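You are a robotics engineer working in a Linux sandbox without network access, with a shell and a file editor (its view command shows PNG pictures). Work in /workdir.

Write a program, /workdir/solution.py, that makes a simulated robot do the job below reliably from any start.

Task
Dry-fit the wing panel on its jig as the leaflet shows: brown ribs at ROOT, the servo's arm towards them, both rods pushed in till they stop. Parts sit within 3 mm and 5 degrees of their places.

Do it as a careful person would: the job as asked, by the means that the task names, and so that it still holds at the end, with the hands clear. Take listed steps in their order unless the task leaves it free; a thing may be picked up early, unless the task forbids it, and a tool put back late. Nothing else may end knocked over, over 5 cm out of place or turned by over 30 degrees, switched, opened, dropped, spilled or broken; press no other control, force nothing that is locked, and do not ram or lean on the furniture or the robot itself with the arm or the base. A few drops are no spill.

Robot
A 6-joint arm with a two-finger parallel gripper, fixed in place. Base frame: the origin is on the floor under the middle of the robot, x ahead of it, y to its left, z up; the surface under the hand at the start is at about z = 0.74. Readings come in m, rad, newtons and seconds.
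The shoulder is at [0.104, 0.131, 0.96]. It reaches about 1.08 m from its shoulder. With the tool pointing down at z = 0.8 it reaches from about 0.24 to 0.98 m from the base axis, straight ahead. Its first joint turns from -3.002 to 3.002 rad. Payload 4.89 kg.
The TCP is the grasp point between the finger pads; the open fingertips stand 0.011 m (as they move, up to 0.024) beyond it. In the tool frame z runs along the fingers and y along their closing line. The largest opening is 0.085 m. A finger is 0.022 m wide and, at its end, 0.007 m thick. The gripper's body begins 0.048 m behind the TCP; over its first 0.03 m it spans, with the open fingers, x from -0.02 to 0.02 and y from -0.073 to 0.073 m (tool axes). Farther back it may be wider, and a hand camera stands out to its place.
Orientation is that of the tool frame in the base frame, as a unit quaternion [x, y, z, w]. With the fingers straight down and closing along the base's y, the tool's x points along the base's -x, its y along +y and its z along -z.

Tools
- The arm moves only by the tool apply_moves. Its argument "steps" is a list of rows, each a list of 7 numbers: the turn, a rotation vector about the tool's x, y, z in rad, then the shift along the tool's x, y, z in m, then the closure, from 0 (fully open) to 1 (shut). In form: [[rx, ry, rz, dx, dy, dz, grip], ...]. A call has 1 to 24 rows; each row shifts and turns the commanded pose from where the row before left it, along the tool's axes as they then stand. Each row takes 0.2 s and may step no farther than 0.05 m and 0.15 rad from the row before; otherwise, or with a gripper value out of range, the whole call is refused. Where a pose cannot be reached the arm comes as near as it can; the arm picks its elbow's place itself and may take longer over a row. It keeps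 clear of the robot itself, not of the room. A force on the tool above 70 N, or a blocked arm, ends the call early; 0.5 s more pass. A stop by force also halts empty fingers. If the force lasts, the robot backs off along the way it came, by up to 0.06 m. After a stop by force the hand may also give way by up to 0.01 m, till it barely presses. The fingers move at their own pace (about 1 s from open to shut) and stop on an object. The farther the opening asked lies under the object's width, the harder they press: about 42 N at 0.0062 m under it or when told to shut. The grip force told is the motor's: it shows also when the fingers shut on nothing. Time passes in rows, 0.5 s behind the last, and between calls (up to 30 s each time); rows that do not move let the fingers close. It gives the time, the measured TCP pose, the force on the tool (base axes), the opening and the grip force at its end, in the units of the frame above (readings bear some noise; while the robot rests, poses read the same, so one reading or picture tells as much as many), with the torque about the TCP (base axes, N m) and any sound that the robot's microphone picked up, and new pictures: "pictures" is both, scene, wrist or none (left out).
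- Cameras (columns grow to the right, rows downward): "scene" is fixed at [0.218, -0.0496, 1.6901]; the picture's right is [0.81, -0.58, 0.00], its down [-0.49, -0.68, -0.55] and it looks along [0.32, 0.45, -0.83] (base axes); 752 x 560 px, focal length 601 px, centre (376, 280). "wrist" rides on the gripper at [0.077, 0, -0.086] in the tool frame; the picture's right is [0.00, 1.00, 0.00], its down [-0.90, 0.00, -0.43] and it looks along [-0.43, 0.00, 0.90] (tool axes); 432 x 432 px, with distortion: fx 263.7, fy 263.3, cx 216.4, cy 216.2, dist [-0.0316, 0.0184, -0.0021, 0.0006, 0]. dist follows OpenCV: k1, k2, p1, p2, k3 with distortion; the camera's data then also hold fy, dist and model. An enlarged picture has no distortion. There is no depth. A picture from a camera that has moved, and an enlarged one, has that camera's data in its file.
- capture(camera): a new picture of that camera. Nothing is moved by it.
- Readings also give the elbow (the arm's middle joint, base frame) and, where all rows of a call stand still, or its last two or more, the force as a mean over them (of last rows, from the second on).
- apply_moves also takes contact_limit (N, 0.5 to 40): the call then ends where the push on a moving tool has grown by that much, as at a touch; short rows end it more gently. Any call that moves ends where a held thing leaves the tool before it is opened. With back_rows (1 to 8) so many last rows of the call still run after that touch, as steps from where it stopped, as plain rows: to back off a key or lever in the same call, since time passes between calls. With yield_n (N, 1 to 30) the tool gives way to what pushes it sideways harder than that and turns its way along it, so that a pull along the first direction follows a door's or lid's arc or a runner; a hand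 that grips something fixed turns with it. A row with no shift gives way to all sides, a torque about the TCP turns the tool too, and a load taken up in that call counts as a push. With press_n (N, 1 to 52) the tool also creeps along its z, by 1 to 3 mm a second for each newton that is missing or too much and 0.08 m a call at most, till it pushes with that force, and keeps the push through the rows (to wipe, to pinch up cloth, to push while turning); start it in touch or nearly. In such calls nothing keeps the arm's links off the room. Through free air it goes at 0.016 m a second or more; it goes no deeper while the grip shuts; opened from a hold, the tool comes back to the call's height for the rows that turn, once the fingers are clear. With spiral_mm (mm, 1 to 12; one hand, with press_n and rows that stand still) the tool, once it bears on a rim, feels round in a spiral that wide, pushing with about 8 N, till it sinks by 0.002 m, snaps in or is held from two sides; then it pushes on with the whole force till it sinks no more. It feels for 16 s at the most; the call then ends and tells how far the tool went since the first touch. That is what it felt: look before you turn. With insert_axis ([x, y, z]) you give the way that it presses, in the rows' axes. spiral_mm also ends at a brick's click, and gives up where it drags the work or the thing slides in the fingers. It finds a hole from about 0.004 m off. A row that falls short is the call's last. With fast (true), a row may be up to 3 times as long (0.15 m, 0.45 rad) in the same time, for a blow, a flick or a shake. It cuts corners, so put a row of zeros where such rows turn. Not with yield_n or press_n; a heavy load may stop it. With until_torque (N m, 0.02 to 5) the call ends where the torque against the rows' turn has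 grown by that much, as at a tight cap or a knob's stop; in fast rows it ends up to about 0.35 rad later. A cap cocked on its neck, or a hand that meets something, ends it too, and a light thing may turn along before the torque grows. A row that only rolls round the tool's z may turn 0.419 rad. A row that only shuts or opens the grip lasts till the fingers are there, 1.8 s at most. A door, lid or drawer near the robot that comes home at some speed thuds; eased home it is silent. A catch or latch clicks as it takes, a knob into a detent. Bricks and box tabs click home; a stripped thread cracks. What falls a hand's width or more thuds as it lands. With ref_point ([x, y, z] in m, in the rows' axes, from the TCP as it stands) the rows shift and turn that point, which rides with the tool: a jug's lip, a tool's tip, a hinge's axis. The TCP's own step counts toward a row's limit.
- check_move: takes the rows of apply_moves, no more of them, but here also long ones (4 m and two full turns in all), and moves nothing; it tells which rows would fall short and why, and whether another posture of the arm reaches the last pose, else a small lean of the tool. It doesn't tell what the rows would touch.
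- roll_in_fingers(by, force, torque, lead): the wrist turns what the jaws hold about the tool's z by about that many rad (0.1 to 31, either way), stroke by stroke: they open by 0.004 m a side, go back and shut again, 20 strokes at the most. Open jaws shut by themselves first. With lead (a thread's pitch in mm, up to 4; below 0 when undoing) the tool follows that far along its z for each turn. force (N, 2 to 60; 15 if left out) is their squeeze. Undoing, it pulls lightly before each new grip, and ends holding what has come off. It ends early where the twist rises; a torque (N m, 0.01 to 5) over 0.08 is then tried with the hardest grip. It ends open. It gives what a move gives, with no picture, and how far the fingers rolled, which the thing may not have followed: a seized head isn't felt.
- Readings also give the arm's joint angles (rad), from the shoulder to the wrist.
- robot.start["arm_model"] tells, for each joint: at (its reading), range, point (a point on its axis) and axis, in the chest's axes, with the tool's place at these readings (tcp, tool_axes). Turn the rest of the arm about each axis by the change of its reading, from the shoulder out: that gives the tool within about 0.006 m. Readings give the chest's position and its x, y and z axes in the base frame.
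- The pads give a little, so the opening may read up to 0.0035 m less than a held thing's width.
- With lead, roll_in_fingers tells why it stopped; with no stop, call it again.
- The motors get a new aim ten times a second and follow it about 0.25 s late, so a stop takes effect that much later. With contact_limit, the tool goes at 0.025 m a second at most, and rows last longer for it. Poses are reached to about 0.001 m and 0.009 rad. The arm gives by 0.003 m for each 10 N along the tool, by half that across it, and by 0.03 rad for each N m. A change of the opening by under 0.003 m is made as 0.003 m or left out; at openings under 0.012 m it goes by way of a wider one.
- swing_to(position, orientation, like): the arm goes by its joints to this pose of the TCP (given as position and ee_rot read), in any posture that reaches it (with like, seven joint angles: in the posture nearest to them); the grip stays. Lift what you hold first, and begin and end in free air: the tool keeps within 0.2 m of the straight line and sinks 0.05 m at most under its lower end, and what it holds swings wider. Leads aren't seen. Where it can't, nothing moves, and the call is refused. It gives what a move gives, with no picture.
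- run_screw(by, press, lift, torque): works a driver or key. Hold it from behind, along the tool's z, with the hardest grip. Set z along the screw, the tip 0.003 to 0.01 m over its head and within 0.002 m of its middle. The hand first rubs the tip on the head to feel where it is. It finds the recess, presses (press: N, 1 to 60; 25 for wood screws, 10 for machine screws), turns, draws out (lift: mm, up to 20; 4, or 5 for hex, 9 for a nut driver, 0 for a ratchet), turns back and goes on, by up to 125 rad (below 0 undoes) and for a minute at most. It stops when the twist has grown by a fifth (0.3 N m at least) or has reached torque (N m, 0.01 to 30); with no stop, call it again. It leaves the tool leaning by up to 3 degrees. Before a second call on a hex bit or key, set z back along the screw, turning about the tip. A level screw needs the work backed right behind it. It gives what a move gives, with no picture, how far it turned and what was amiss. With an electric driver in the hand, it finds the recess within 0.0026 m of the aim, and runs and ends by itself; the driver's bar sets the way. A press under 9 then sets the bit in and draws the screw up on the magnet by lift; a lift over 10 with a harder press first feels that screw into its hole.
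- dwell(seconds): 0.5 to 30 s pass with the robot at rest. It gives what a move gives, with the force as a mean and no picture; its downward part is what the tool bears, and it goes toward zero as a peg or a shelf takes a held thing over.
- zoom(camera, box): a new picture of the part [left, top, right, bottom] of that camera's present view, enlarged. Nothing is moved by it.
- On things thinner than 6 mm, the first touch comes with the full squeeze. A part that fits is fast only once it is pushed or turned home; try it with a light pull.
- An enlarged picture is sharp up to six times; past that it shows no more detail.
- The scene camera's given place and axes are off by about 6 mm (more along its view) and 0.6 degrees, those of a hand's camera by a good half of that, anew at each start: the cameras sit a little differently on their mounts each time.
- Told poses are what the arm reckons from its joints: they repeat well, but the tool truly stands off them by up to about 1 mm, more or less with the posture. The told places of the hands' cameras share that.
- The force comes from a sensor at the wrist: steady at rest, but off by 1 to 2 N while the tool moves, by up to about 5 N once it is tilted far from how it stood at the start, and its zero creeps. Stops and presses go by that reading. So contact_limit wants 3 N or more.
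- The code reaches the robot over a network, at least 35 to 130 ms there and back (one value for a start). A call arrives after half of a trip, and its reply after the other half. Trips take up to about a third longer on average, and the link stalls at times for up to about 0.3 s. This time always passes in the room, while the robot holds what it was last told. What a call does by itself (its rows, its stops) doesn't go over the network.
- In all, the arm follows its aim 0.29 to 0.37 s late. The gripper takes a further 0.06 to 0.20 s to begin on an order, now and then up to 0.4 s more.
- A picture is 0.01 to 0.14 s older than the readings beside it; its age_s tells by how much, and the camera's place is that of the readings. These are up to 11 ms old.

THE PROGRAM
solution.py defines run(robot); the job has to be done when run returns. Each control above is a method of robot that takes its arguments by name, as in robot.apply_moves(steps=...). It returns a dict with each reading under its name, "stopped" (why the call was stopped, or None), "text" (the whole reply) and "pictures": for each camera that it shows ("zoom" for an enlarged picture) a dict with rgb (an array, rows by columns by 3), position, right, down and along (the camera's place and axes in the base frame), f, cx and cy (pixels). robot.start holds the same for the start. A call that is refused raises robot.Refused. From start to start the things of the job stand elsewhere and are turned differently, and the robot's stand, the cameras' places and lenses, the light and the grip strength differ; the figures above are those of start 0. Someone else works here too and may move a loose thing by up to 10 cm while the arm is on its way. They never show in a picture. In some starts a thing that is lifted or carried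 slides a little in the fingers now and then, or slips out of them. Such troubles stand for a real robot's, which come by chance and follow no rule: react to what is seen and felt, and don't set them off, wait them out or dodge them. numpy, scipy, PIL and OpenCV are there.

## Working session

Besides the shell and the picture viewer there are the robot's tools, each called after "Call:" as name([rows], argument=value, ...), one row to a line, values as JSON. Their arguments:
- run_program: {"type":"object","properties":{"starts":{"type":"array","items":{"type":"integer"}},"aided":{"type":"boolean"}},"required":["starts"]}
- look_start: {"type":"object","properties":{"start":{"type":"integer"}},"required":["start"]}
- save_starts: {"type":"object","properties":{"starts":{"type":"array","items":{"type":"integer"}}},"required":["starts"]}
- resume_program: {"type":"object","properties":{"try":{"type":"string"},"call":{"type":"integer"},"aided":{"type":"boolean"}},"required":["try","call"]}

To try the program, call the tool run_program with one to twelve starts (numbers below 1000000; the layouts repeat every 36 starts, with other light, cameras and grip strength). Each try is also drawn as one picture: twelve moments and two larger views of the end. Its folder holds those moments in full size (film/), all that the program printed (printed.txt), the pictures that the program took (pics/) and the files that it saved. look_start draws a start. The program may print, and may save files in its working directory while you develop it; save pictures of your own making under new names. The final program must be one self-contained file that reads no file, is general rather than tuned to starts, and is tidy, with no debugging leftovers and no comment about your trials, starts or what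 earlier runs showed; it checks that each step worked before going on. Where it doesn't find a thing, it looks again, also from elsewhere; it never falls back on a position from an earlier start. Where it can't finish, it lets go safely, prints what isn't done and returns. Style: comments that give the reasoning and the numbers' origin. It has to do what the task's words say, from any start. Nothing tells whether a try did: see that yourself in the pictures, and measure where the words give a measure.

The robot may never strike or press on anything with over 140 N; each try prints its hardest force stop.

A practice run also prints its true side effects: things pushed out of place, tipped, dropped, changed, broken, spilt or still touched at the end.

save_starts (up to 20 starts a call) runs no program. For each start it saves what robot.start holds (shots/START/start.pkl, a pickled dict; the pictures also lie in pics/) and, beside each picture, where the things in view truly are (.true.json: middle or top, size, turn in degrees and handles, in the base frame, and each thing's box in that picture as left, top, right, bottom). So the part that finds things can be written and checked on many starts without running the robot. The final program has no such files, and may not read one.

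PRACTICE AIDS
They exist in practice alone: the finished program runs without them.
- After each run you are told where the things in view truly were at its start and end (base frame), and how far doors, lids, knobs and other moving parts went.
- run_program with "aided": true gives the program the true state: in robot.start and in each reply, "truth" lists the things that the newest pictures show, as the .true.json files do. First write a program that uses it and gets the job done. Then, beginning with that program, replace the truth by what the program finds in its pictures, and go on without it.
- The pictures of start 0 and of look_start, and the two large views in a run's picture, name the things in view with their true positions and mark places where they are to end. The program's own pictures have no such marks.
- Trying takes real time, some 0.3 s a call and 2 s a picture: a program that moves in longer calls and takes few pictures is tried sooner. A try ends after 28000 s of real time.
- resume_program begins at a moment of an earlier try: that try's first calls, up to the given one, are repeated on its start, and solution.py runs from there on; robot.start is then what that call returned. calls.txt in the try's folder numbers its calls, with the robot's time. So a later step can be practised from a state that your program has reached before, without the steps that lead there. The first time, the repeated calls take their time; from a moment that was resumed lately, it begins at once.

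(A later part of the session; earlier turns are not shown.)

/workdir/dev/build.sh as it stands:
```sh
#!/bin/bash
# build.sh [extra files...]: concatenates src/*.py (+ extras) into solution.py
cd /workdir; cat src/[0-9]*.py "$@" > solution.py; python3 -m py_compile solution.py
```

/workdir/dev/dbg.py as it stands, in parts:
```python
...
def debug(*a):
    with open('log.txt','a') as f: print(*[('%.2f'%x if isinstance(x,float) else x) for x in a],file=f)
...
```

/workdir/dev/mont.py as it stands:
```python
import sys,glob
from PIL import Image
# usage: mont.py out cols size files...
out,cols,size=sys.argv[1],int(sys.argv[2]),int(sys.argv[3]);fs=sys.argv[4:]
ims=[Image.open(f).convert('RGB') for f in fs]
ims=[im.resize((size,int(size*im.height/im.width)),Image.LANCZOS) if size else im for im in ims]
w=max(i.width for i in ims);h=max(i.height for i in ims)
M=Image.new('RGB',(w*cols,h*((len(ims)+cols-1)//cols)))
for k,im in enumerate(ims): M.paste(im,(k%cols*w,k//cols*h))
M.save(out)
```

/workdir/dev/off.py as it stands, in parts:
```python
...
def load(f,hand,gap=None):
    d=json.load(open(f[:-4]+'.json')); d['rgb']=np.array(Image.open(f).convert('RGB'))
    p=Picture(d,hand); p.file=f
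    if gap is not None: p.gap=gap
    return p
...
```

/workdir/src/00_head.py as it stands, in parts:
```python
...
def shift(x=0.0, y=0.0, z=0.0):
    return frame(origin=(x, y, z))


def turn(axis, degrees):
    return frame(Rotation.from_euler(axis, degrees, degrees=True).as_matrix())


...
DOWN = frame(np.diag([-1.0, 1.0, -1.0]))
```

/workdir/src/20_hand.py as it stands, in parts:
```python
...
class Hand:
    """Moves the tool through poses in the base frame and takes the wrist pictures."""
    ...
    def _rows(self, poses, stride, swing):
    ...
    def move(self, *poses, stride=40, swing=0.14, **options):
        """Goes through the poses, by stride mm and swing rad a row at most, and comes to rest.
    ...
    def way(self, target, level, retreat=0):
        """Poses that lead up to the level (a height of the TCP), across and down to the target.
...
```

Call:
run_program(starts=[42,37,38,39], aided=true)

```text
start 42: the program ran to its end; ended at 354 s after 233 calls; force stops 0; side effects: none; picture: runs/021_start42/film.png
truly, at the start (base frame, m): tip plate middle [0.569, 0.672, 0.766], turned -90.0 degrees; pale rib middle [0.569, 0.817, 0.762], turned -90.0 degrees; pale rib middle [0.569, 0.788, 0.762], turned -90.0 degrees; pale rib middle [0.569, 0.73, 0.762], turned -90.0 degrees; pale rib middle [0.569, 0.701, 0.762], turned -90.0 degrees; pale rib middle [0.569, 0.614, 0.762], turned -90.0 degrees; root rib middle [0.569, 0.759, 0.762], turned -90.0 degrees; root rib middle [0.569, 0.643, 0.762], turned -90.0 degrees; slotted spar middle [0.644, 0.172, 0.747], turned 1.0 degrees; slotted spar middle [0.64, 0.129, 0.759], turned -1.0 degrees; leading edge strip middle [0.644, 0.086, 0.76], turned 0.0 degrees; trailing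 edge strip middle [0.644, 0.055, 0.758], turned 0.0 degrees; top spar middle [0.644, 0.024, 0.755], turned 0.0 degrees; top spar middle [0.799, -0.033, 0.743], turned 2.0 degrees; wing joiner rod middle [0.717, 0.275, 0.764], turned -90.0 degrees; locating rod middle [0.751, 0.275, 0.763], turned -90.0 degrees
truly, at the end (base frame, m): slotted spar middle [0.644, 0.181, 0.742], turned 0.0 degrees; slotted spar middle [0.64, 0.129, 0.759], turned -1.0 degrees; leading edge strip middle [0.644, 0.086, 0.76], turned 0.0 degrees; trailing edge strip middle [0.644, 0.055, 0.758], turned 0.0 degrees; top spar middle [0.644, 0.024, 0.755], turned 0.0 degrees; top spar middle [0.799, -0.033, 0.743], turned 2.0 degrees; wing joiner rod middle [0.717, 0.275, 0.764], turned -90.0 degrees; locating rod middle [0.751, 0.275, 0.763], turned -90.0 degrees; standard servo middle [0.674, -0.135, 0.763], turned -86.0 degrees; wing leaflet middle [0.888, 0.44, 0.873], turned -90.0 degrees; standard servo middle [0.68, -0.197, 0.763], turned -97.0 degrees; receiver battery middle [0.747, -0.22, 0.754], turned -96.0 degrees; standard servo middle [0.674, -0.259, 0.763], turned -81.0 degrees
Trying again: the slotted spar is not between the fingers.
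Trying again: the fingers met something on their way down to the slotted spar.
Trying again: the fingers met something on their way down to the slotted spar.
Trying again: the fingers met something on their way down to the slotted spar.
Trying again: the fingers met something on their way down to the slotted spar.
Trying again: the fingers met something on their way down to the slotted spar.
Trying again: the fingers met something on their way down to the slotted spar.
Trying again: the fingers met something on their way down to the slotted spar.
Trying again: the fingers met something on their way down to the slotted spar.
Trying again: the fingers met something on their way down to the slotted spar.
Trying again: the fingers met something on their way down to the slotted spar.
Trying again: the fingers met something on their way down to the slotted spar.
the slotted spar could not be fitted

start 37: the program ran to its end; ended at 1216 s after 922 calls; force stops 1, the hardest at 70 N; side effects: none; picture: runs/021_start37/film.png
truly, at the start (base frame, m): tip plate middle [0.619, 0.421, 0.766], turned -90.0 degrees; pale rib middle [0.619, 0.566, 0.762], turned -90.0 degrees; pale rib middle [0.619, 0.537, 0.762], turned -90.0 degrees; pale rib middle [0.619, 0.479, 0.762], turned -90.0 degrees; pale rib middle [0.619, 0.45, 0.762], turned -90.0 degrees; root rib middle [0.619, 0.508, 0.762], turned -90.0 degrees; root rib middle [0.619, 0.392, 0.762], turned -90.0 degrees; slotted spar middle [0.603, -0.072, 0.747], turned 2.0 degrees; slotted spar middle [0.694, -0.133, 0.759], turned 0.0 degrees; leading edge strip middle [0.694, -0.164, 0.76], turned 0.0 degrees; trailing edge strip middle [0.694, -0.195, 0.758], turned 0.0 degrees;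 top spar middle [0.694, -0.226, 0.755], turned 0.0 degrees; top spar middle [0.613, -0.304, 0.743], turned 161.0 degrees; wing joiner rod middle [0.767, 0.025, 0.764], turned -90.0 degrees; locating rod middle [0.801, 0.025, 0.763], turned -90.0 degrees; servo mount middle [0.789, 0.2, 0.758], turned -90.0 degrees
truly, at the end (base frame, m): tip plate middle [0.625, 0.284, 0.776], turned -90.0 degrees; pale rib middle [0.626, 0.24, 0.772], turned -90.0 degrees; pale rib middle [0.626, 0.196, 0.772], turned -90.0 degrees; pale rib middle [0.626, 0.152, 0.772], turned -90.0 degrees; pale rib middle [0.626, 0.108, 0.772], turned -90.0 degrees; pale rib middle [0.626, 0.064, 0.772], turned -90.0 degrees; root rib middle [0.626, 0.02, 0.772], turned -90.0 degrees; root rib middle [0.626, -0.024, 0.772], turned -90.0 degrees; slotted spar middle [0.593, 0.13, 0.765], turned 90.0 degrees; slotted spar middle [0.653, 0.13, 0.765], turned 90.0 degrees; leading edge strip middle [0.548, 0.13, 0.766], turned -90.0 degrees; trailing edge strip middle [0.703, 0.13, 0.764], turned -90.0 degrees; top spar middle [0.594, 0.125, 0.782], turned 90.0 degrees; top spar middle [0.654, 0.125, 0.777], turned 90.0 degrees; wing joiner rod middle [0.767, 0.025, 0.764], turned -90.0 degrees; locating rod middle [0.801, 0.025, 0.763], turned -90.0 degrees
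Trying again: the fingers met something on their way down to the top spar.
Trying again: the fingers met something on their way down to the top spar.
Trying again: the fingers met something on their way down to the top spar.
Trying again: the fingers met something on their way down to the top spar.
Trying again: the fingers met something on their way down to the top spar.
Trying again: the fingers met something on their way down to the top spar.
Trying again: the fingers met something on their way down to the top spar.
Trying again: the fingers met something on their way down to the top spar.
Trying again: the arm was stopped on its way (out of reach).
Trying again: the arm was stopped on its way (out of reach).
Trying again: the arm was stopped on its way (out of reach).
Trying again: the arm was stopped on its way (out of reach).
Trying again: the arm was stopped on its way (out of reach).
Trying again: the arm was stopped on its way (out of reach).
Trying again: the arm was stopped on its way (stopped in row 5: the force on the tool passed its limit at 70 N (the readings are from after the stop); the commanded pose is now the measured one).
Trying again: the arm was stopped on its way (out of reach).
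Trying again: the arm was stopped on its way (out of reach).
Trying again: the arm was stopped on its way (out of reach).
Trying again: the arm was stopped on its way (out of reach).
Trying again: the arm was stopped on its way (out of reach).
the black rod could not be fitted

start 38: the program ran to its end; ended at 702 s after 417 calls; force stops 0; side effects: none; picture: runs/021_start38/film.png
truly, at the start (base frame, m): tip plate middle [0.569, 0.671, 0.766], turned -90.0 degrees; pale rib middle [0.569, 0.816, 0.762], turned -90.0 degrees; pale rib middle [0.569, 0.787, 0.762], turned -90.0 degrees; pale rib middle [0.569, 0.729, 0.762], turned -90.0 degrees; pale rib middle [0.569, 0.7, 0.762], turned -90.0 degrees; pale rib middle [0.569, 0.613, 0.762], turned -90.0 degrees; root rib middle [0.569, 0.758, 0.762], turned -90.0 degrees; root rib middle [0.569, 0.642, 0.762], turned -90.0 degrees; slotted spar middle [0.577, 0.151, 0.756], turned -5.0 degrees; slotted spar middle [0.555, 0.191, 0.747], turned -1.0 degrees; leading edge strip middle [0.644, 0.086, 0.76], turned 0.0 degrees; trailing edge strip middle [0.793, -0.053, 0.746], turned -174.0 degrees; top spar middle [0.644, 0.024, 0.755], turned 0.0 degrees; top spar middle [0.644, -0.007, 0.755], turned 0.0 degrees; wing joiner rod middle [0.717, 0.275, 0.764], turned -90.0 degrees; locating rod middle [0.751, 0.275, 0.763], turned -90.0 degrees
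truly, at the end (base frame, m): tip plate middle [0.569, 0.671, 0.766], turned -90.0 degrees; pale rib middle [0.569, 0.816, 0.762], turned -90.0 degrees; pale rib middle [0.569, 0.787, 0.762], turned -90.0 degrees; pale rib middle [0.569, 0.729, 0.762], turned -90.0 degrees; pale rib middle [0.569, 0.7, 0.762], turned -90.0 degrees; pale rib middle [0.569, 0.613, 0.762], turned -90.0 degrees; root rib middle [0.569, 0.758, 0.762], turned -90.0 degrees; root rib middle [0.569, 0.642, 0.762], turned -90.0 degrees; slotted spar middle [0.41, 0.382, 0.742], turned 90.0 degrees; slotted spar middle [0.543, 0.38, 0.765], turned 90.0 degrees; leading edge strip middle [0.644, 0.086, 0.76], turned 0.0 degrees; trailing edge strip middle [0.793, -0.053, 0.746], turned -174.0 degrees; top spar middle [0.644, 0.024, 0.755], turned 0.0 degrees; top spar middle [0.644, -0.007, 0.755], turned 0.0 degrees; wing joiner rod middle [0.717, 0.275, 0.764], turned -90.0 degrees; locating rod middle [0.751, 0.275, 0.763], turned -90.0 degrees
Trying again: the slotted spar is not between the fingers.
Trying again: the slotted spar is not between the fingers.
Trying again: the slotted spar is not between the fingers.
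Trying again: the slotted spar is not between the fingers.
Trying again: the slotted spar is not between the fingers.
the slotted spar could not be fitted

start 39: the program ran to its end; ended at 1016 s after 703 calls; force stops 0; side effects: none; picture: runs/021_start39/film.png
truly, at the start (base frame, m): tip plate middle [0.569, 0.721, 0.766], turned -90.0 degrees; pale rib middle [0.569, 0.866, 0.762], turned -90.0 degrees; pale rib middle [0.569, 0.837, 0.762], turned -90.0 degrees; pale rib middle [0.569, 0.779, 0.762], turned -90.0 degrees; pale rib middle [0.569, 0.75, 0.762], turned -90.0 degrees; pale rib middle [0.569, 0.663, 0.762], turned -90.0 degrees; root rib middle [0.569, 0.808, 0.762], turned -90.0 degrees; root rib middle [0.569, 0.692, 0.762], turned -90.0 degrees; slotted spar middle [0.603, 0.217, 0.755], turned -174.0 degrees; slotted spar middle [0.644, 0.167, 0.759], turned 0.0 degrees; leading edge strip middle [0.644, 0.136, 0.76], turned 0.0 degrees; trailing edge strip middle [0.644, 0.105, 0.758], turned 0.0 degrees; top spar middle [0.644, 0.074, 0.755], turned 0.0 degrees; top spar middle [0.491, -0.011, 0.743], turned -168.0 degrees; wing joiner rod middle [0.717, 0.325, 0.764], turned -90.0 degrees; locating rod middle [0.751, 0.325, 0.763], turned -90.0 degrees
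truly, at the end (base frame, m): tip plate middle [0.575, 0.584, 0.776], turned -90.0 degrees; pale rib middle [0.576, 0.54, 0.772], turned -90.0 degrees; pale rib middle [0.576, 0.496, 0.772], turned -90.0 degrees; pale rib middle [0.576, 0.452, 0.772], turned -90.0 degrees; pale rib middle [0.576, 0.364, 0.772], turned -90.0 degrees; root rib middle [0.576, 0.32, 0.772], turned -90.0 degrees; root rib middle [0.576, 0.276, 0.772], turned -90.0 degrees; slotted spar middle [0.543, 0.43, 0.765], turned -90.0 degrees; slotted spar middle [0.603, 0.43, 0.765], turned 90.0 degrees; leading edge strip middle [0.498, 0.43, 0.766], turned -90.0 degrees; trailing edge strip middle [0.653, 0.43, 0.764], turned -90.0 degrees; top spar middle [0.544, 0.425, 0.782], turned 90.0 degrees; top spar middle [0.603, 0.425, 0.777], turned 90.0 degrees; wing joiner rod middle [0.717, 0.325, 0.764], turned -90.0 degrees; locating rod middle [0.751, 0.325, 0.763], turned -90.0 degrees; wing leaflet middle [0.888, 0.49, 0.873], turned -90.0 degrees
Trying again: there is no room for the fingers round the black rod.
Trying again: there is no room for the fingers round the black rod.
Trying again: there is no room for the fingers round the black rod.
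Trying again: there is no room for the fingers round the black rod.
Trying again: there is no room for the fingers round the black rod.
Trying again: there is no room for the fingers round the black rod.
Trying again: there is no room for the fingers round the black rod.
Trying again: there is no room for the fingers round the black rod.
Trying again: there is no room for the fingers round the black rod.
Trying again: there is no room for the fingers round the black rod.
Trying again: there is no room for the fingers round the black rod.
Trying again: there is no room for the fingers round the black rod.
the black rod could not be fitted
```

```bash
cd /workdir; cat > dev/lg.sh <<'E'
#!/bin/bash
# lg.sh run : compact log
grep -v '^match\|^bar\|^held\|^redness\|^hover\|^   jig\|^truth\|^FOUND' /workdir/runs/$1/log.txt | cut -c1-130 | sed 's/stopped in row/r/; s/: the force on the tool//'
E
chmod +x dev/lg.sh; dev/lg.sh 021_start42 | head -30; echo; dev/lg.sh 021_start38 | awk '/=====/{n++} n>=2' | head -50; grep "left the tool" runs/021_*/moves.txt | cut -c1-150
```

```text
jig [574.19 378.87 756.57  -0.     0.    -0.  ] 0.69
calibrate [574.54 379.75 757.82   0.     0.     0.  ] 0.80 [-0.44 -1.57 -1.04 -5.48  3.61 -2.71]
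===== slotted spar 55 66.09
seen [643.61 171.95 746.44] [-0.    0.21  0.76] misfit [264.84 369.87  18.74]
plan [643.61 171.96 767.32   0.     0.     0.76] 0.41 16.03 4.03
grip None 4.10 4.03 33.60 [-0.3  0.2  0.4] [ 0.15 -0.64 -0.47]
MISHAP the slotted spar is not between the fingers
try [643.23 179.89 742.09] 0.65 0.8922893
seen [643.22 180.7  742.07] [   0.17 -128.5  -125.51] misfit [inf inf inf]
plan [643.22 180.7  764.85   0.     0.     0.34] 4.01 19.03 14.03
MISHAP the fingers met something on their way down to the slotted spar
seen [643.28 180.65 742.03] [   0.18 -128.59 -125.48] misfit [inf inf inf]
plan [643.28 180.65 764.8    0.     0.     0.32] 3.94 19.03 14.03
MISHAP the fingers met something on their way down to the slotted spar
seen [643.34 180.77 742.2 ] [   0.13 -128.54 -125.47] misfit [inf inf inf]
plan [643.34 180.77 764.97   0.     0.     0.33] 4.12 19.03 14.03
MISHAP the fingers met something on their way down to the slotted spar
seen [643.32 180.62 741.83] [   0.22 -128.5  -125.58] misfit [inf inf inf]
plan [643.32 180.63 764.6    0.     0.     0.34] 3.90 19.03 14.03
MISHAP the fingers met something on their way down to the slotted spar
seen [643.57 180.76 742.09] [   0.17 -128.4  -125.63] misfit [inf inf inf]
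plan [643.57 180.76 764.87   0.     0.     0.34] 4.10 19.03 14.03
MISHAP the fingers met something on their way down to the slotted spar
seen [643.36 180.63 742.22] [   0.16 -128.68 -125.41] misfit [inf inf inf]
plan [643.36 180.64 764.99   0.     0.     0.3 ] 3.91 19.03 14.03
MISHAP the fingers met something on their way down to the slotted spar
seen [643.17 180.81 742.17] [   0.2  -128.22 -125.85] misfit [inf inf inf]
plan [643.17 180.81 764.94   0.     0.     0.33] 4.18 19.03 14.03
MISHAP the fingers met something on their way down to the slotted spar
seen [643.35 180.62 742.13] [   0.2  -128.79 -125.21] misfit [inf inf inf]

===== slotted spar 85 100.65
seen [577.13 151.83 756.08] [  4.87   0.28 174.31] misfit [187.99 376.99  17.57]
plan [578.28 151.71 776.92   0.16   3.16  -5.61] 0.44 16.03 4.03
grip None 4.00 4.03 27.00 [-0.3 -0.3 -0.1] [ 0.94  0.34 -0.86]
MISHAP the slotted spar is not between the fingers
try [609.23 377.46 763.63] 0.64 0.8441211
seen [609.07 377.46 764.41] [ 72.25 -62.45 -66.26] misfit [inf inf inf]
plan [609.15 376.8  787.18   1.39  -1.24  96.11] 0.44 26.03 14.03
grip None 14.10 14.03 29.80 [-0.9  0.2 -0.5] [ 0.14 -0.15 -0.48]
topple out of reach 14.10
seen [410.25 381.38 742.2 ] [ 67.83 -68.35 -70.49] misfit [inf inf inf]
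plan [410.25 381.38 764.97   0.     0.    89.05] 0.35 26.03 14.03
grip None 14.10 14.03 30.00 [-0.5 -0.3  1. ] [-0.6   0.18 -0.67]
topple out of reach 14.10
seen [410.11 382.35 742.38] [ 67.39 -68.09 -70.85] misfit [inf inf inf]
plan [410.11 382.35 765.15   0.     0.    88.89] 0.35 26.03 14.03
grip None 14.10 14.03 29.90 [-0.2  0.1  0.3] [-0.18  1.16  0.71]
topple out of reach 14.10
seen [409.84 381.42 742.33] [ 67.92 -68.66 -70.48] misfit [inf inf inf]
plan [409.84 381.42 765.11   0.     0.    88.89] 0.35 26.03 14.03
grip None 14.10 14.03 29.50 [-0.7 -0.4  0.2] [-0.12  0.11  0.02]
topple out of reach 14.10
MISHAP the slotted spar is not between the fingers
try [453.01 300.38 758.05] 0.53 0.93562996
seen [452.93 299.85 757.14] [46.01 95.47 88.27] misfit [inf inf inf]
plan [451.78 301.6  779.82  -2.59  -4.82 -56.26] 4.12 19.03 14.03
grip None 14.10 14.03 29.80 [-0.4 -0.2 -0.1] [ 0.54 -0.73  1.14]
topple out of reach 14.10
MISHAP the slotted spar is not between the fingers
try [427.57 286.66 755.9 ] 0.55 0.94098854
seen [427.24 285.83 755.55] [ 28.88 107.46 104.05] misfit [inf inf inf]
plan [425.68 286.92 778.25  -1.45  -4.62 -34.64] 0.37 26.03 14.03
grip None 14.10 14.03 30.00 [-0.2 -0.2  0.7] [ 0.06 -0.38  0.09]
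topple out of reach 14.10
seen [409.14 381.47 742.18] [ 67.72 -67.87 -70.44] misfit [inf inf inf]
plan [409.14 381.47 764.96   0.     0.    89.35] 0.35 26.03 14.03
grip None 14.10 14.03 29.40 [-0.4 -0.2  0.1] [ 0.11  0.65 -0.41]
topple out of reach 14.10
seen [409.59 383.06 741.65] [ 66.59 -67.24 -71.3 ] misfit [inf inf inf]
plan [409.59 383.06 764.42   0.     0.    88.94] 0.35 26.03 14.03
grip stop 14.10 14.03 30.00 [ 0.1 -0.2  1.6] [ 0.65  0.51 -0.84]
topple out of reach 14.10
seen [410.78 382.29 742.18] [ 67.78 -67.98 -70.36] misfit [inf inf inf]
plan [410.78 382.29 764.96   0.     0.    89.34] 0.35 26.03 14.03
grip None 14.10 14.03 30.20 [-0.4 -0.4  0.5] [-0.58  0.69  0.03]
topple out of reach 14.10
MISHAP the slotted spar is not between the fingers
try [411.7  381.55 742.64] 0.68 0.94741607
seen [411.15 380.86 742.11] [ 67.05 -68.58 -71.3 ] misfit [inf inf inf]
plan [411.15 380.86 764.89   0.     0.    88.24] 0.35 26.03 14.03
runs/021_start38/moves.txt:100 apply_moves 17 {} t=134.5 [602.5 380.3 796.2] gap 0.0 F [-0.4  0.1 -0.2] T [-0.02 -0.07  0.  ] stopped in row 17: the h
runs/021_start38/moves.txt:201 apply_moves 13 {} t=334.7 [ 467.4  309.3 1050. ] gap 0.0 F [-0.7  0.1 -0.5] T [ 0.   -0.11 -0.01] stopped in row 9: the
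runs/021_start38/moves.txt:236 apply_moves 24 {} t=385.8 [ 456.   323.1 1008.3] gap 0.0 F [-0.3 -0.5  0.5] T [ 0.07 -0.04  0.  ] stopped in row 5: the
runs/021_start38/moves.txt:337 apply_moves 24 {} t=583.2 [410.2 381.2 780.3] gap 0.0 F [ 0.4  0.2 -0.5] T [0.   0.02 0.01] stopped in row 23: the held
runs/021_start38/moves.txt:370 apply_moves 24 {} t=630.3 [437.4 345.5 944. ] gap 0.0 F [-0.5 -0.6 -0.6] T [ 0.07 -0.06 -0.02] stopped in row 13: the h
runs/021_start42/moves.txt:71 apply_moves 17 {} t=91.5 [626.1 207.8 846. ] gap 0.0 F [ 0.2 -0.2  0.1] T [ 0.05  0.02 -0.01] stopped in row 5: the held
```

```bash
cd /workdir; for s in 37 39 38; do echo $s; awk '/=====/{f=0} /^grip/{f=0} /^truth/{if(f==0)print; f=1}' runs/021_start$s/log.txt | cut -c1-150; done
```

```text
37
truth 75 slotted spar [ 0.06  0.38 -0.22] [ 0.    0.52 -0.21] [-0.24  0.51  0.29] 90.00 0
truth 112 slotted spar [0.26 0.02 0.75] [0.22 0.11 0.74] [0.27 0.11 0.56] 90.00 0
truth 147 leading edge strip [0.06 0.13 1.69] [-0.23  0.18  1.64] [-2.01  0.19  1.01] -90.00 1
truth 178 trailing edge strip [0.41 0.18 0.15] [0.67 0.13 0.11] [ 0.63  0.12 -0.17] -90.00 0
truth 207 servo mount [ 0.49 -0.34 -0.13] [ 0.17 -0.28 -0.1 ] [-0.1  -0.28  0.3 ] -90.00 1
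truth 232 servo mount [ -1.92  -0.59 -20.11] [ -2.36  -0.59 -20.13] [ -3.3   -0.59 -18.85] -90.00 0
truth 260 root rib [-0.33 -0.34  0.07] [-0.41 -0.34  0.03] [-0.11 -0.34  0.02] -90.00 0
truth 373 root rib [ 0.72 -0.56  0.65] [ 0.29 -0.49  0.64] [ 0.14 -0.5   0.39] -90.00 1
truth 401 pale rib [-0.48  0.05  0.1 ] [-0.59  0.11  0.06] [ 0.46  0.11 -1.26] -90.00 0
truth 429 pale rib [ 0.16 -0.75 -0.5 ] [ 0.24 -0.71 -0.49] [ 0.12 -0.7  -0.41] -90.00 1
truth 499 pale rib [ 0.09 -0.43 -0.51] [ 0.24 -0.39 -0.49] [ 0.14 -0.39 -0.45] -90.00 1
truth 534 pale rib [-0.92  0.46  0.24] [-0.94  0.51  0.24] [-0.06  0.51 -1.01] -90.00 0
truth 562 pale rib [-0.17  0.09 -0.13] [-0.25  0.15 -0.21] [ 1.21  0.15 -1.79] -90.00 1
truth 593 tip plate [ 0.12  0.12 -0.6 ] [-0.09  0.22 -0.55] [-0.14  0.23  0.03] -90.00 0
truth 636 top spar [-0.09 -0.54  0.4 ] [-0.23 -0.53  0.4 ] [-0.26 -0.53  0.06] 90.00 1
truth 825 top spar [-23.18   0.55   3.41] [-23.19   0.53   3.41] [-19.39   0.55   3.27] -90.00 2
truth 857 top spar [-0.26 -0.32  0.31] [-0.48 -0.33  0.3 ] [-0.5  -0.33 -0.04] 90.00 0
39
truth 72 slotted spar [-0.38  0.29 -1.16] [-0.34  0.3  -1.15] [-0.34  0.3  -0.92] -90.00 0
truth 105 slotted spar [-0.43  0.34 -0.63] [-0.45  0.33 -0.63] [-0.54  0.33 -0.48] 90.00 0
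truth 134 leading edge strip [ 0.02  0.21 -0.52] [ 0.    0.2  -0.53] [ 0.07  0.2  -0.73] -90.00 0
truth 173 trailing edge strip [-0.09 -0.42 -0.06] [-0.16 -0.36 -0.07] [-0.19 -0.36 -0.11] -90.00 0
truth 204 slotted spar [ 29.42   0.05 -14.44] [ 29.58   0.05 -14.33] [ 29.3    0.04 -13.76] 90.00 0
truth 233 slotted spar [ -2.3  -29.6  -28.13] [ -1.95 -29.58 -28.19] [ -1.98 -29.58 -28.53] -90.00 0
truth 261 root rib [ 0.41 -0.68 -0.61] [ 0.56 -0.68 -0.66] [ 0.83 -0.67 -1.38] -90.00 0
truth 294 root rib [ 0.3   0.2  -0.04] [ 0.36  0.16 -0.04] [ 0.46  0.16 -0.05] -90.00 0
truth 322 pale rib [-0.39 -0.35 -0.44] [-0.41 -0.34 -0.53] [-0.26 -0.33 -1.12] -90.00 1
truth 386 pale rib [-0.32  0.08 -0.52] [-0.36  0.07 -0.52] [ 0.92  0.07 -0.4 ] -90.00 1
truth 416 pale rib [-0.21 -0.27 -0.84] [-0.12 -0.26 -0.83] [-0.02 -0.26 -0.84] -90.00 0
truth 447 pale rib [-0.06 -0.02 -0.17] [-0.35 -0.05 -0.22] [-0.4  -0.05 -0.32] -90.00 0
truth 478 pale rib [ 0.07 -0.63 -0.08] [ 0.29 -0.34 -0.03] [ 0.3  -0.34  0.12] -90.00 1
truth 506 tip plate [-0.5  -0.25 -0.98] [-0.43 -0.33 -0.99] [-0.36 -0.33 -0.87] -90.00 0
truth 535 top spar [ 0.07 -0.47  0.44] [-0.06 -0.48  0.44] [-0.11 -0.49  0.32] 90.00 0
truth 588 slotted spar [  5.54   2.29 -21.38] [  5.54   2.29 -21.37] [  5.54   2.29 -21.14] 90.00 0
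truth 620 top spar [0.05 0.52 0.05] [-0.3   0.55  0.05] [-0.28  0.55 -0.07] 90.00 0
38
truth 72 slotted spar [ 0.32  0.18 -0.23] [ 0.26  0.18 -0.23] [0.18 0.18 0.04] 90.00 0
```

```bash
cd /workdir; python3 - <<'E'
import pickle,numpy as np
d=pickle.load(open('shots/2/start.pkl','rb')); print(d['arm_model']); print([k for k in d])
E
awk '$1>=120 && $1<=150' runs/021_start38/moves.txt | cut -c1-330; grep -n "out of reach\|70 N" runs/021_start37/log.txt | head -3; awk '$1>=862 && $1<=900' runs/021_start37/moves.txt | cut -c1-200
```

```text
{'at': [0.83078, 0.2419, 0.0, 1.64323, 1.88496, 1.57045, 0.83095], 'range': [[-2.96706, 2.96706], [-1.65806, 1.95477], [0.0, 0.0], [0.03491, 2.86234], [-1.15192, 4.76475], [-2.96706, 2.96706], [-3.05433, 3.05433]], 'point': [[0.06, 0.0, 0.0], [-0.0419, 0.093, 0.0], [-0.0419, 0.093, 0.0], [0.1235, 0.0799, 0.4126], [0.3748, 0.3552, 0.2914], [0.281, 0.4408, 0.2914], [0.3484, 0.5147, 0.1914]], 'axis': [[0.0, 0.0, 1.0], [-0.7385, 0.6742, 0.0], [0.0, 0.0, 0.0], [-0.7385, 0.6742, 0.0], [0.7385, -0.6742, 0.0], [-0.6742, -0.7385, 0.0002], [-0.0003, 0.0, -1.0]], 'slides': [False, False, False, False, False, False, False], 'tcp': [0.3484, 0.5147, 0.0494], 'tool_axes': [[-1.0, 0.0001, 0.0003], [0.0001, 1.0, 0.0], [-0.0003, 0.0, -1.0]]}
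['stopped', 'text', 'time_s', 'position', 'ee_rot', 'force', 'wrist_torque', 'finger_gap', 'grip_force', 'joint angles', 'elbow', 'chest position', 'chest axes', 'pictures', 'arm_model']
122 apply_moves 5 {} t=165.0 [707.2 389.5 886.6] gap 85.3 F [-1.2 -0.1 -0.7] T [ 0.   -0.18  0.01] 
125 apply_moves 2 {} t=168.5 [707.2 389.5 886.6] gap 26.5 F [-1.1 -0.1 -0.7] T [-0.01 -0.16  0.  ] 
126 apply_moves 14 {} t=172.0 [609.2 376.9 831.6] gap 26.5 F [-0.8 -0.1  0.1] T [ 0.01 -0.11  0.01] 
128 apply_moves 7 {'contact_limit': 5} t=174.2 [608.9 376.9 805.1] gap 26.5 F [-0.8  0.3 -0.2] T [-0.06 -0.11  0.01] 
129 apply_moves 14 {'contact_limit': 4} t=177.6 [609.4 376.  786.9] gap 26.5 F [-0.9  0.1 -0.2] T [-0.02 -0.14  0.  ] 
131 apply_moves 2 {} t=179.3 [609.4 376.  786.9] gap 14.1 F [-0.9  0.2 -0.5] T [-0.05 -0.13  0.  ] 
132 apply_moves 8 {'contact_limit': 10} t=181.6 [609.6 376.1 806.7] gap 14.1 F [-0.5  0.3 -1. ] T [-0.05 -0.07 -0.01] 
133 apply_moves 23 {} t=186.9 [ 466.9  308.1 1050. ] gap 14.1 F [-0.3  0.5 -0.6] T [-0.09 -0.05  0.  ] 
134 apply_moves 16 {} t=190.1 [ 466.9  308.7 1051.2] gap 14.1 F [-1.4  2.8 -2.5] T [ 0.22 -0.2  -0.36] 
135 apply_moves 13 {} t=193.3 [ 466.8  309.  1049.8] gap 14.1 F [-0.3 -0.2 -0.8] T [ 0.03 -0.06  0.  ] 
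136 apply_moves 24 {} t=198.8 [410.4 380.4 775.3] gap 14.1 F [-0.5 -0.1 -0.1] T [ 0.   -0.07  0.01] 
137 apply_moves 19 {'contact_limit': 4} t=202.2 [410.4 380.4 764.2] gap 14.1 F [-0.7  0.4  0.4] T [-0.02 -0.09  0.02] stopped in row 14: the force on the tool changed by as much as was asked; the commanded pose now lies on the row's line, as far along as the tool got
138 apply_moves 2 {} t=203.4 [410.4 380.4 764.2] gap 19.1 F [-0.5  0.4  0.2] T [-0.07 -0.07  0.01] 
139 apply_moves 7 {} t=205.5 [410.1 380.3 809.5] gap 19.1 F [-0.6  0.3 -0.8] T [-0.06 -0.09 -0.01] 
140 apply_moves 16 {} t=209.3 [389.1 380.9 841.1] gap 19.1 F [-0.4  0.1 -0.3] T [-0.02 -0.05  0.01] 
141 apply_moves 2 {} t=211.4 [389.1 380.9 841.2] gap 85.3 F [-0.6  0.1  0. ] T [-0.02 -0.09  0.  ] 
144 apply_moves 6 {} t=213.4 [510.1 380.4 864.7] gap 85.3 F [-0.6  0.3  0. ] T [-0.07 -0.09 -0.01] 
147 apply_moves 2 {} t=216.2 [509.8 380.5 864.8] gap 25.6 F [-0.7  0.1  0.1] T [-0.03 -0.1   0.  ] 
148 apply_moves 14 {} t=219.7 [410.2 381.9 811. ] gap 25.6 F [-0.8  0.1  0.3] T [-0.03 -0.11  0.01] 
150 apply_moves 8 {'contact_limit': 5} t=222.0 [409.6 380.9 778.8] gap 25.6 F [-0.5 -0.3  0. ] T [ 0.03 -0.07  0.01] 
1419:MISHAP the arm was stopped on its way (out of reach)
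1420:MISHAP the arm was stopped on its way (out of reach)
1421:MISHAP the arm was stopped on its way (out of reach)
862 apply_moves 2 {} t=1153.9 [653.4  45.6 793.1] gap 12.9 F [-1.2  0.6  0.7] T [-0.13 -0.16  0.  ] 
863 apply_moves 7 {} t=1156.0 [653.2  45.5 838.9] gap 12.9 F [-1.5  0.1  0.2] T [-0.05 -0.2  -0.05] 
864 apply_moves 14 {} t=1159.5 [632.1 124.7 876.1] gap 12.9 F [-1.4  0.2  0.4] T [-0.05 -0.21 -0.03] 
865 apply_moves 2 {} t=1161.7 [632.  124.7 876. ] gap 85.2 F [-1.  -0.1  0.5] T [-0.02 -0.15 -0.03] 
868 apply_moves 5 {} t=1163.5 [751.8 125.8 899.2] gap 85.2 F [-0.7  0.3  0.1] T [-0.09 -0.09 -0.02] 
871 apply_moves 5 {} t=1166.0 [631.6 143.  876.7] gap 85.2 F [-0.8  0.   0.3] T [-0.02 -0.11  0.  ] 
874 apply_moves 5 {} t=1167.8 [752.9 143.5 899.4] gap 85.2 F [-1.5  0.4 -0.2] T [-0.1  -0.22 -0.01] 
877 apply_moves 5 {} t=1170.2 [632.5 125.2 875.9] gap 85.2 F [-1.1 -0.2  0.2] T [ 0.01 -0.17  0.  ] 
880 apply_moves 5 {} t=1172.1 [752.7 126.  898.7] gap 85.2 F [-1.2 -0.1 -0.3] T [-0.02 -0.17 -0.04] 
883 apply_moves 13 {} t=1176.2 [616.1 538.6 869.7] gap 85.2 F [-0.8 -0.1  0.4] T [-0.01 -0.11  0.  ] 
885 apply_moves 5 {} t=1178.2 [602.1 661.3 856.5] gap 85.2 F [  0.  -21.2  -2.9] T [ 1.78 -0.16  0.2 ] 
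886 apply_moves 1 {} t=1179.1 [602.1 661.3 856.5] gap 85.2 F [  1.2 -20.3  -3.7] T [ 1.67 -0.1   0.21] 
887 apply_moves 5 {} t=1180.9 [615.  544.1 876. ] gap 85.2 F [-0.9  0.   0.3] T [-0.03 -0.14 -0.01] 
888 apply_moves 1 {} t=1181.8 [614.8 544.3 875.9] gap 85.2 F [-0.8  0.1  0.4] T [-0.05 -0.11 -0.01] 
889 apply_moves 2 {} t=1183.0 [617.3 538.6 869.1] gap 85.2 F [-0.8  0.3  0.6] T [-0.09 -0.1   0.  ] 
891 apply_moves 5 {} t=1184.8 [603.4 661.5 855.7] gap 85.2 F [  2.8 -22.1  -2.4] T [ 1.82 -0.05  0.2 ] 
892 apply_moves 1 {} t=1185.7 [603.4 661.5 855.7] gap 85.2 F [  2.9 -22.   -2.4] T [1.8  0.07 0.22] 
893 apply_moves 5 {} t=1187.4 [614.2 545.3 876.6] gap 85.2 F [-1.5  0.  -0.5] T [-0.03 -0.21 -0.01] 
894 apply_moves 1 {} t=1188.3 [613.7 545.5 876.6] gap 85.2 F [-1.4  0.5  0.1] T [-0.1  -0.19  0.  ] 
895 apply_moves 2 {} t=1189.5 [617.8 538.6 868.4] gap 85.2 F [-0.7  0.4 -0.1] T [-0.1 -0.1  0. ] 
897 apply_moves 5 {} t=1191.3 [602.9 661.5 856.3] gap 85.2 F [  1.8 -19.9  -2.4] T [ 1.61 -0.11  0.24] 
898 apply_moves 1 {} t=1192.2 [602.9 661.5 856.3] gap 85.2 F [  1.8 -19.7  -2.3] T [ 1.59 -0.04  0.24] 
899 apply_moves 5 {} t=1193.9 [614.7 544.8 876. ] gap 85.2 F [-1.8  0.6  0.6] T [-0.11 -0.23  0.01] 
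900 apply_moves 1 {} t=1194.9 [614.7 544.9 875.9] gap 85.2 F [-1.7  0.6  0.1] T [-0.11 -0.23  0.01] 
```

View /workdir/runs/021_start38/film.png

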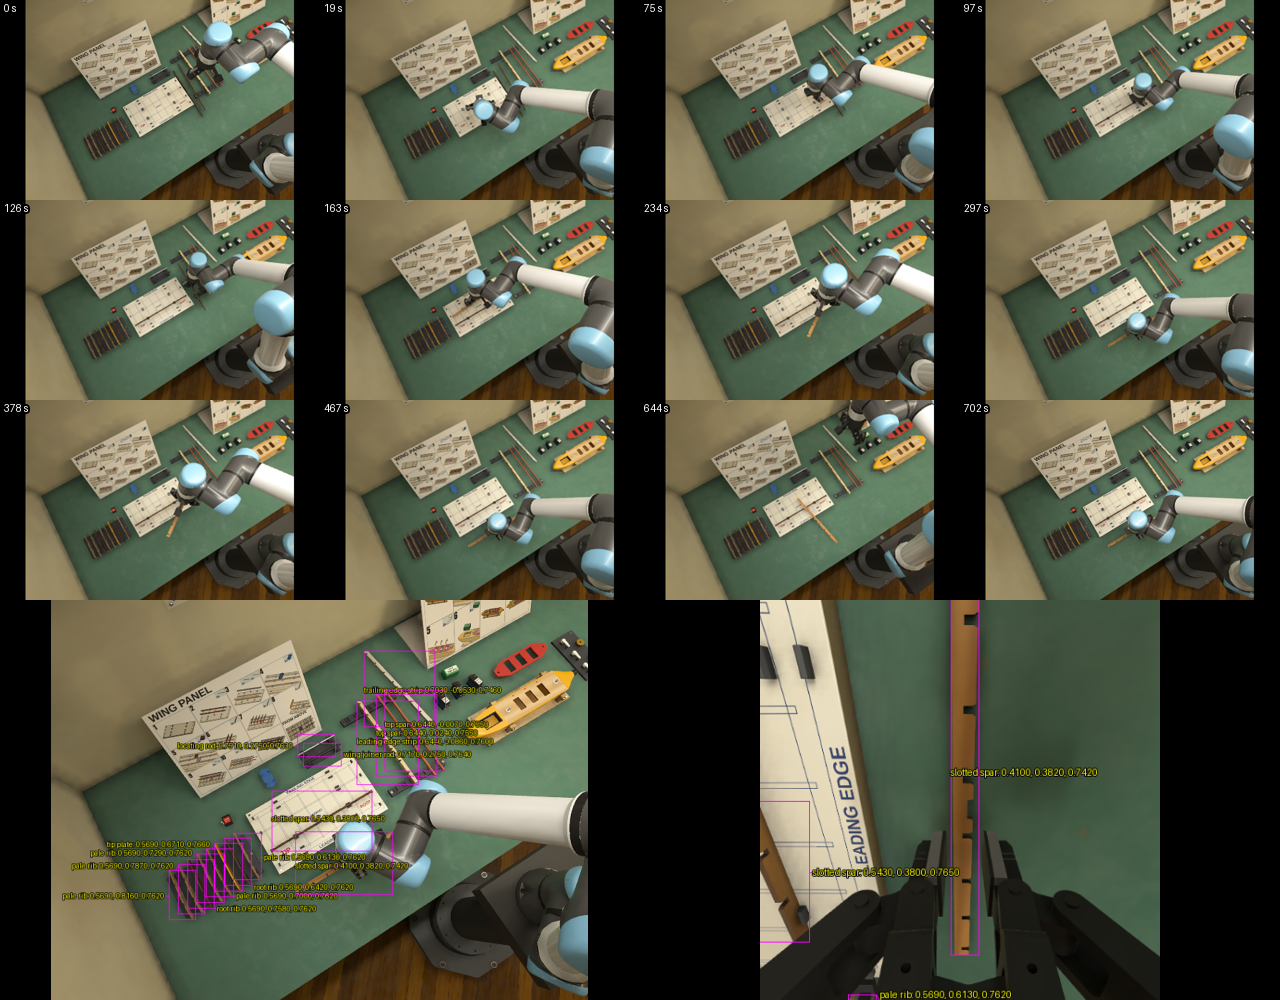

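```bash
cd /workdir; grep 'FOUND' runs/021_start37/log.txt | grep 'rod\|top\|servo'; grep 'FOUND' runs/021_start39/log.txt | grep 'rod\|top\|servo'; grep -A1 '^bar.*rod' runs/021_start37/log.txt | grep -v '^--'| head -24;  dev/lg.sh 021_start37 | awk '/===== top/{n++} n>=1' | head -24;  dev/lg.sh 021_start39 | awk '/===== top/{n++} n>=2' | head -24
```

```text
FOUND top spar [ 694.5  -225.36  754.76] 0.21 True 0.70 0.91154665
FOUND servo tray [789.28 200.84 758.57] 0.24 True 0.48 0.980304
FOUND top spar [ 590.8  -295.79  742.44] 161.01 True 0.54 0.8182763
FOUND black rod [617.39 583.65 725.16] 0.38 True 0.41 0.96577877
FOUND steel rod [802.34  25.58 767.11] 89.47 True 0.37 0.917537
FOUND servo [782.08 301.59 751.32] -27.15 True 0.39 0.67543936
FOUND top spar [644.23  74.51 754.77] 0.05 True 0.80 0.96590436
FOUND top spar [491.26 -10.79 742.32] 11.74 True 0.66 0.9393128
FOUND servo tray [739.66 500.62 758.24] 0.05 True 0.55 0.98109436
FOUND steel rod [753.2  324.33 764.88] 89.59 True 0.40 0.94130385
FOUND servo [750.78 571.41 753.34] -100.37 True 0.37 0.9480803
FOUND black rod [571.42 885.24 740.45] 0.30 True 0.39 0.8868492
bar black rod 1 [621. 579. 749.   0.]
match black rod 0.41/0.97/57
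bar black rod 1 [ 878. -419.  749.  175.]
match black rod 0.17/0.38/12
bar black rod 1 [1041. -367.  749.   90.]
match black rod 0.17/0.26/3
bar black rod 1 [623. -50. 749.   0.]
match black rod 0.10/0.22/0
bar black rod 1 [798.  25. 759.  86.]
match black rod 0.39/0.51/93
bar black rod 1 [765.  27. 759.  86.]
match black rod 0.28/0.89/41
bar steel rod 1 [804.  25. 749.  88.]
match steel rod 0.37/0.91/133
bar steel rod 1 [ 603. -164.  749.    0.]
match steel rod 0.17/0.19/4
bar steel rod 1 [ 675. -220.  749.    0.]
match steel rod 0.18/0.19/7
bar steel rod 1 [1037. -196.  749.   88.]
match steel rod 0.09/0.43/0
bar steel rod 1 [798.  25. 759.  86.]
match steel rod 0.37/0.92/125
bar steel rod 1 [765.  27. 759.  86.]
match steel rod 0.28/0.44/31
===== top spar 607 622.04
seen [ 694.71 -225.36  754.76] [ 4.99 -0.02  0.24] misfit [256.21 506.45  27.3 ]
plan [ 614.71 -225.69  771.7     0.      0.      0.23] 3.95 18.03 6.03
grip None 6.00 6.03 40.30 [-0.9  0.8  0.9] [ 1.   -0.73  0.7 ]
down r 14 [-0.4  0.2  0.5] [-0.06, -0.04, -0.02]
seen [594.25 124.64 782.04] [-3.38 -3.46 90.29] misfit [1.37 0.17 0.23]
===== top spar 657 662.38
seen [ 613.37 -303.41  742.73] [ -1.05  -6.29 160.89] misfit [188.72 532.93  34.16]
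plan [ 537.74 -277.35  764.87    0.      0.    -18.91] 4.74 18.03 6.03
MISHAP the fingers met something on their way down to the top spar
seen [ 613.56 -303.51  742.42] [ -1.37  -7.44 160.88] misfit [188.57 533.11  34.51]
plan [ 537.91 -277.49  764.55    0.      0.    -18.88] 4.74 18.03 6.03
MISHAP the fingers met something on their way down to the top spar
seen [ 613.11 -303.52  742.64] [ -1.51  -7.57 160.89] misfit [189.03 533.17  34.5 ]
plan [ 537.45 -277.53  764.78    0.      0.    -18.87] 4.74 18.03 6.03
MISHAP the fingers met something on their way down to the top spar
seen [ 636.01 -311.2   743.11] [ -1.35  -7.81 160.87] misfit [166.16 540.92  33.7 ]
plan [ 560.35 -285.2   765.24    0.      0.    -18.87] 5.99 13 6.03
MISHAP the fingers met something on their way down to the top spar
seen [ 612.86 -303.34  742.76] [ -1.46  -7.11 160.94] misfit [189.31 533.05  34.44]
plan [ 537.19 -277.38  764.89    0.      0.    -18.84] 4.74 18.03 6.03
MISHAP the fingers met something on their way down to the top spar
seen [ 613.39 -303.47  742.68] [ -1.31  -7.41 160.88] misfit [188.74 533.08  34.14]
plan [ 537.74 -277.45  764.82    0.      0.    -18.88] 4.74 18.03 6.03
===== top spar 560 595.48
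seen [516.64  -5.48 743.44] [ 4.45  0.34 11.7 ] misfit [239.51 554.87  33.72]
plan [438.3  -21.71 765.57   0.     0.    11.64] 4.80 18.03 6.03
grip None 5.90 6.03 33.30 [-0.2  0.8  0. ] [-0.37 -0.04 -0.1 ]
down r 14 [-0.6  0.9  0.2] [-0.16, -0.1, 0.01]
seen [603.24 399.74 777.25] [ 3.55  3.82 89.89] misfit [ 0.28 25.27  0.57]
plan [603.31 479.74 794.19  -0.    -0.   -89.59] 4.18 18.03 6.03
grip None 5.90 6.03 33.20 [-0.6  0.5 -0.6] [ 0.47  0.19 -0.27]
down r 13 [-0.3  0.5  0. ] [-0.04, -0.05, 0.01]
seen [603.32 425.52 777.28] [ -3.67   3.76 -89.8 ] misfit [0.51 0.51 0.18]
===== black rod 641 666.09
seen [572.01 882.81 738.94] [-1.4  5.1 -0.8] misfit [ 79.71 649.8   38.29]
MISHAP there is no room for the fingers round the black rod
seen [572.   883.01 740.28] [ 0.34  6.13 -0.74] misfit [ 79.58 650.17  38.14]
MISHAP there is no room for the fingers round the black rod
seen [572.06 882.37 740.95] [ 0.09  6.93 -0.2 ] misfit [ 79.55 650.12  38.37]
MISHAP there is no room for the fingers round the black rod
seen [572.07 882.44 740.96] [-0.77  6.55 -0.1 ] misfit [ 79.61 650.25  37.93]
MISHAP there is no room for the fingers round the black rod
seen [572.33 882.19 740.86] [-0.55  9.11 -0.17] misfit [ 79.46 649.92  40.9 ]
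MISHAP there is no room for the fingers round the black rod
seen [571.99 882.44 739.87] [-0.02  7.04 -0.06] misfit [ 79.46 650.34  39.57]
MISHAP there is no room for the fingers round the black rod
seen [572.41 882.32 741.7 ] [-0.82  7.62 -0.11] misfit [ 79.79 650.11  38.39]
```

```bash
cd /workdir; python3 dev/mont.py /tmp/m1.png 2 800 runs/021_start37/plan.png runs/021_start39/plan.png
```

```text
(no output)
```

View /tmp/m1.png

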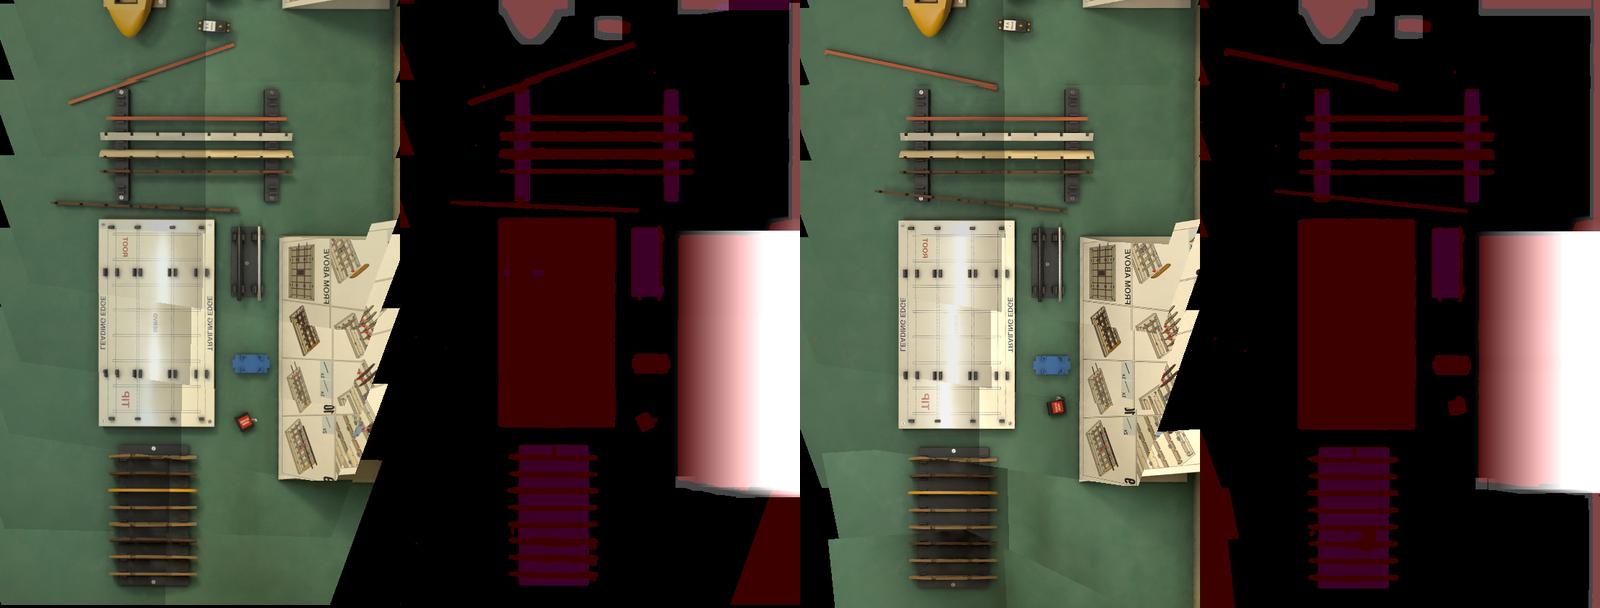

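```bash
cd /workdir; cat > dev/t_reach.py <<'E'
def run(robot):
    h=Hand(robot)
    for r,z in ((560,1050),(680,1050),(760,1050),(680,1000),(680,1150)):
      for roll in (90,-90):
        out=turn('z',20)@shift(r,0,z); rolled=DOWN@turn('z',roll)
        h.move(*h.way(out@rolled,z))
        res=[]
        for name,T in (('out',turn('y',-114)),):
            rows=h._rows([out@T@rolled],40,0.14)
            c=robot.check_move(steps=rows)
            debug(r,z,roll,name,c['text'][:400].replace('\n',' '))
E
dev/build.sh dev/dbg.py dev/t_reach.py; awk '/===== top/{n++} n>=2' runs/021_start39/log.txt | grep -v '^held' | head -8 | cut -c1-200;  awk '/===== top/{n++} n>=2' runs/021_start37/log.txt | grep '^match\|^seen' | head -22 | cut -c1-200
```

```text
===== top spar 560 595.48
match top spar 0.59/0.94/146
match top spar 0.59/0.94/146
match top spar 0.59/0.94/145 0.57/0.87/167 0.59/0.91/171 0.55/0.85/132 0.58/0.86/147
match top spar 0.51/0.70/105
match top spar 0.54/0.65/104
match top spar 0.45/0.71/97 0.61/0.95/148 0.46/0.57/71 0.52/0.95/131 0.46/0.25/29
match top spar 0.59/0.94/149
match top spar 0.50/0.71/112
match top spar 0.49/0.74/98
match top spar 0.50/0.72/115 0.60/0.92/161 0.52/0.61/95 0.56/0.92/146 0.52/0.22/31
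match top spar 0.58/0.91/129
match top spar 0.61/0.92/138
match top spar 0.50/0.92/107 0.52/0.87/114 0.51/0.88/116 0.51/0.83/102 0.54/0.83/126
match top spar 0.41/0.41/40
match top spar 0.43/0.41/44
match top spar 0.45/0.36/49 0.46/0.57/81 0.43/0.15/15 0.53/0.84/115 0.42/0.01/0
seen [ 613.37 -303.41  742.73] [ -1.05  -6.29 160.89] misfit [188.72 532.93  34.16]
match top spar 0.88/0.99/121
match top spar 0.60/0.91/165
match top spar 0.61/0.91/140
match top spar 0.59/0.91/163 0.52/0.88/118 0.52/0.89/120 0.54/0.60/90 0.52/0.87/109
seen [ 613.56 -303.51  742.42] [ -1.37  -7.44 160.88] misfit [188.57 533.11  34.51]
match top spar 0.88/0.99/118
match top spar 0.58/0.90/158
match top spar 0.60/0.91/134
match top spar 0.58/0.90/161 0.54/0.89/147 0.54/0.88/144 0.54/0.83/126 0.54/0.82/127
seen [ 613.11 -303.52  742.64] [ -1.51  -7.57 160.89] misfit [189.03 533.17  34.5 ]
match top spar 0.87/1.00/118
match top spar 0.57/0.91/160
```

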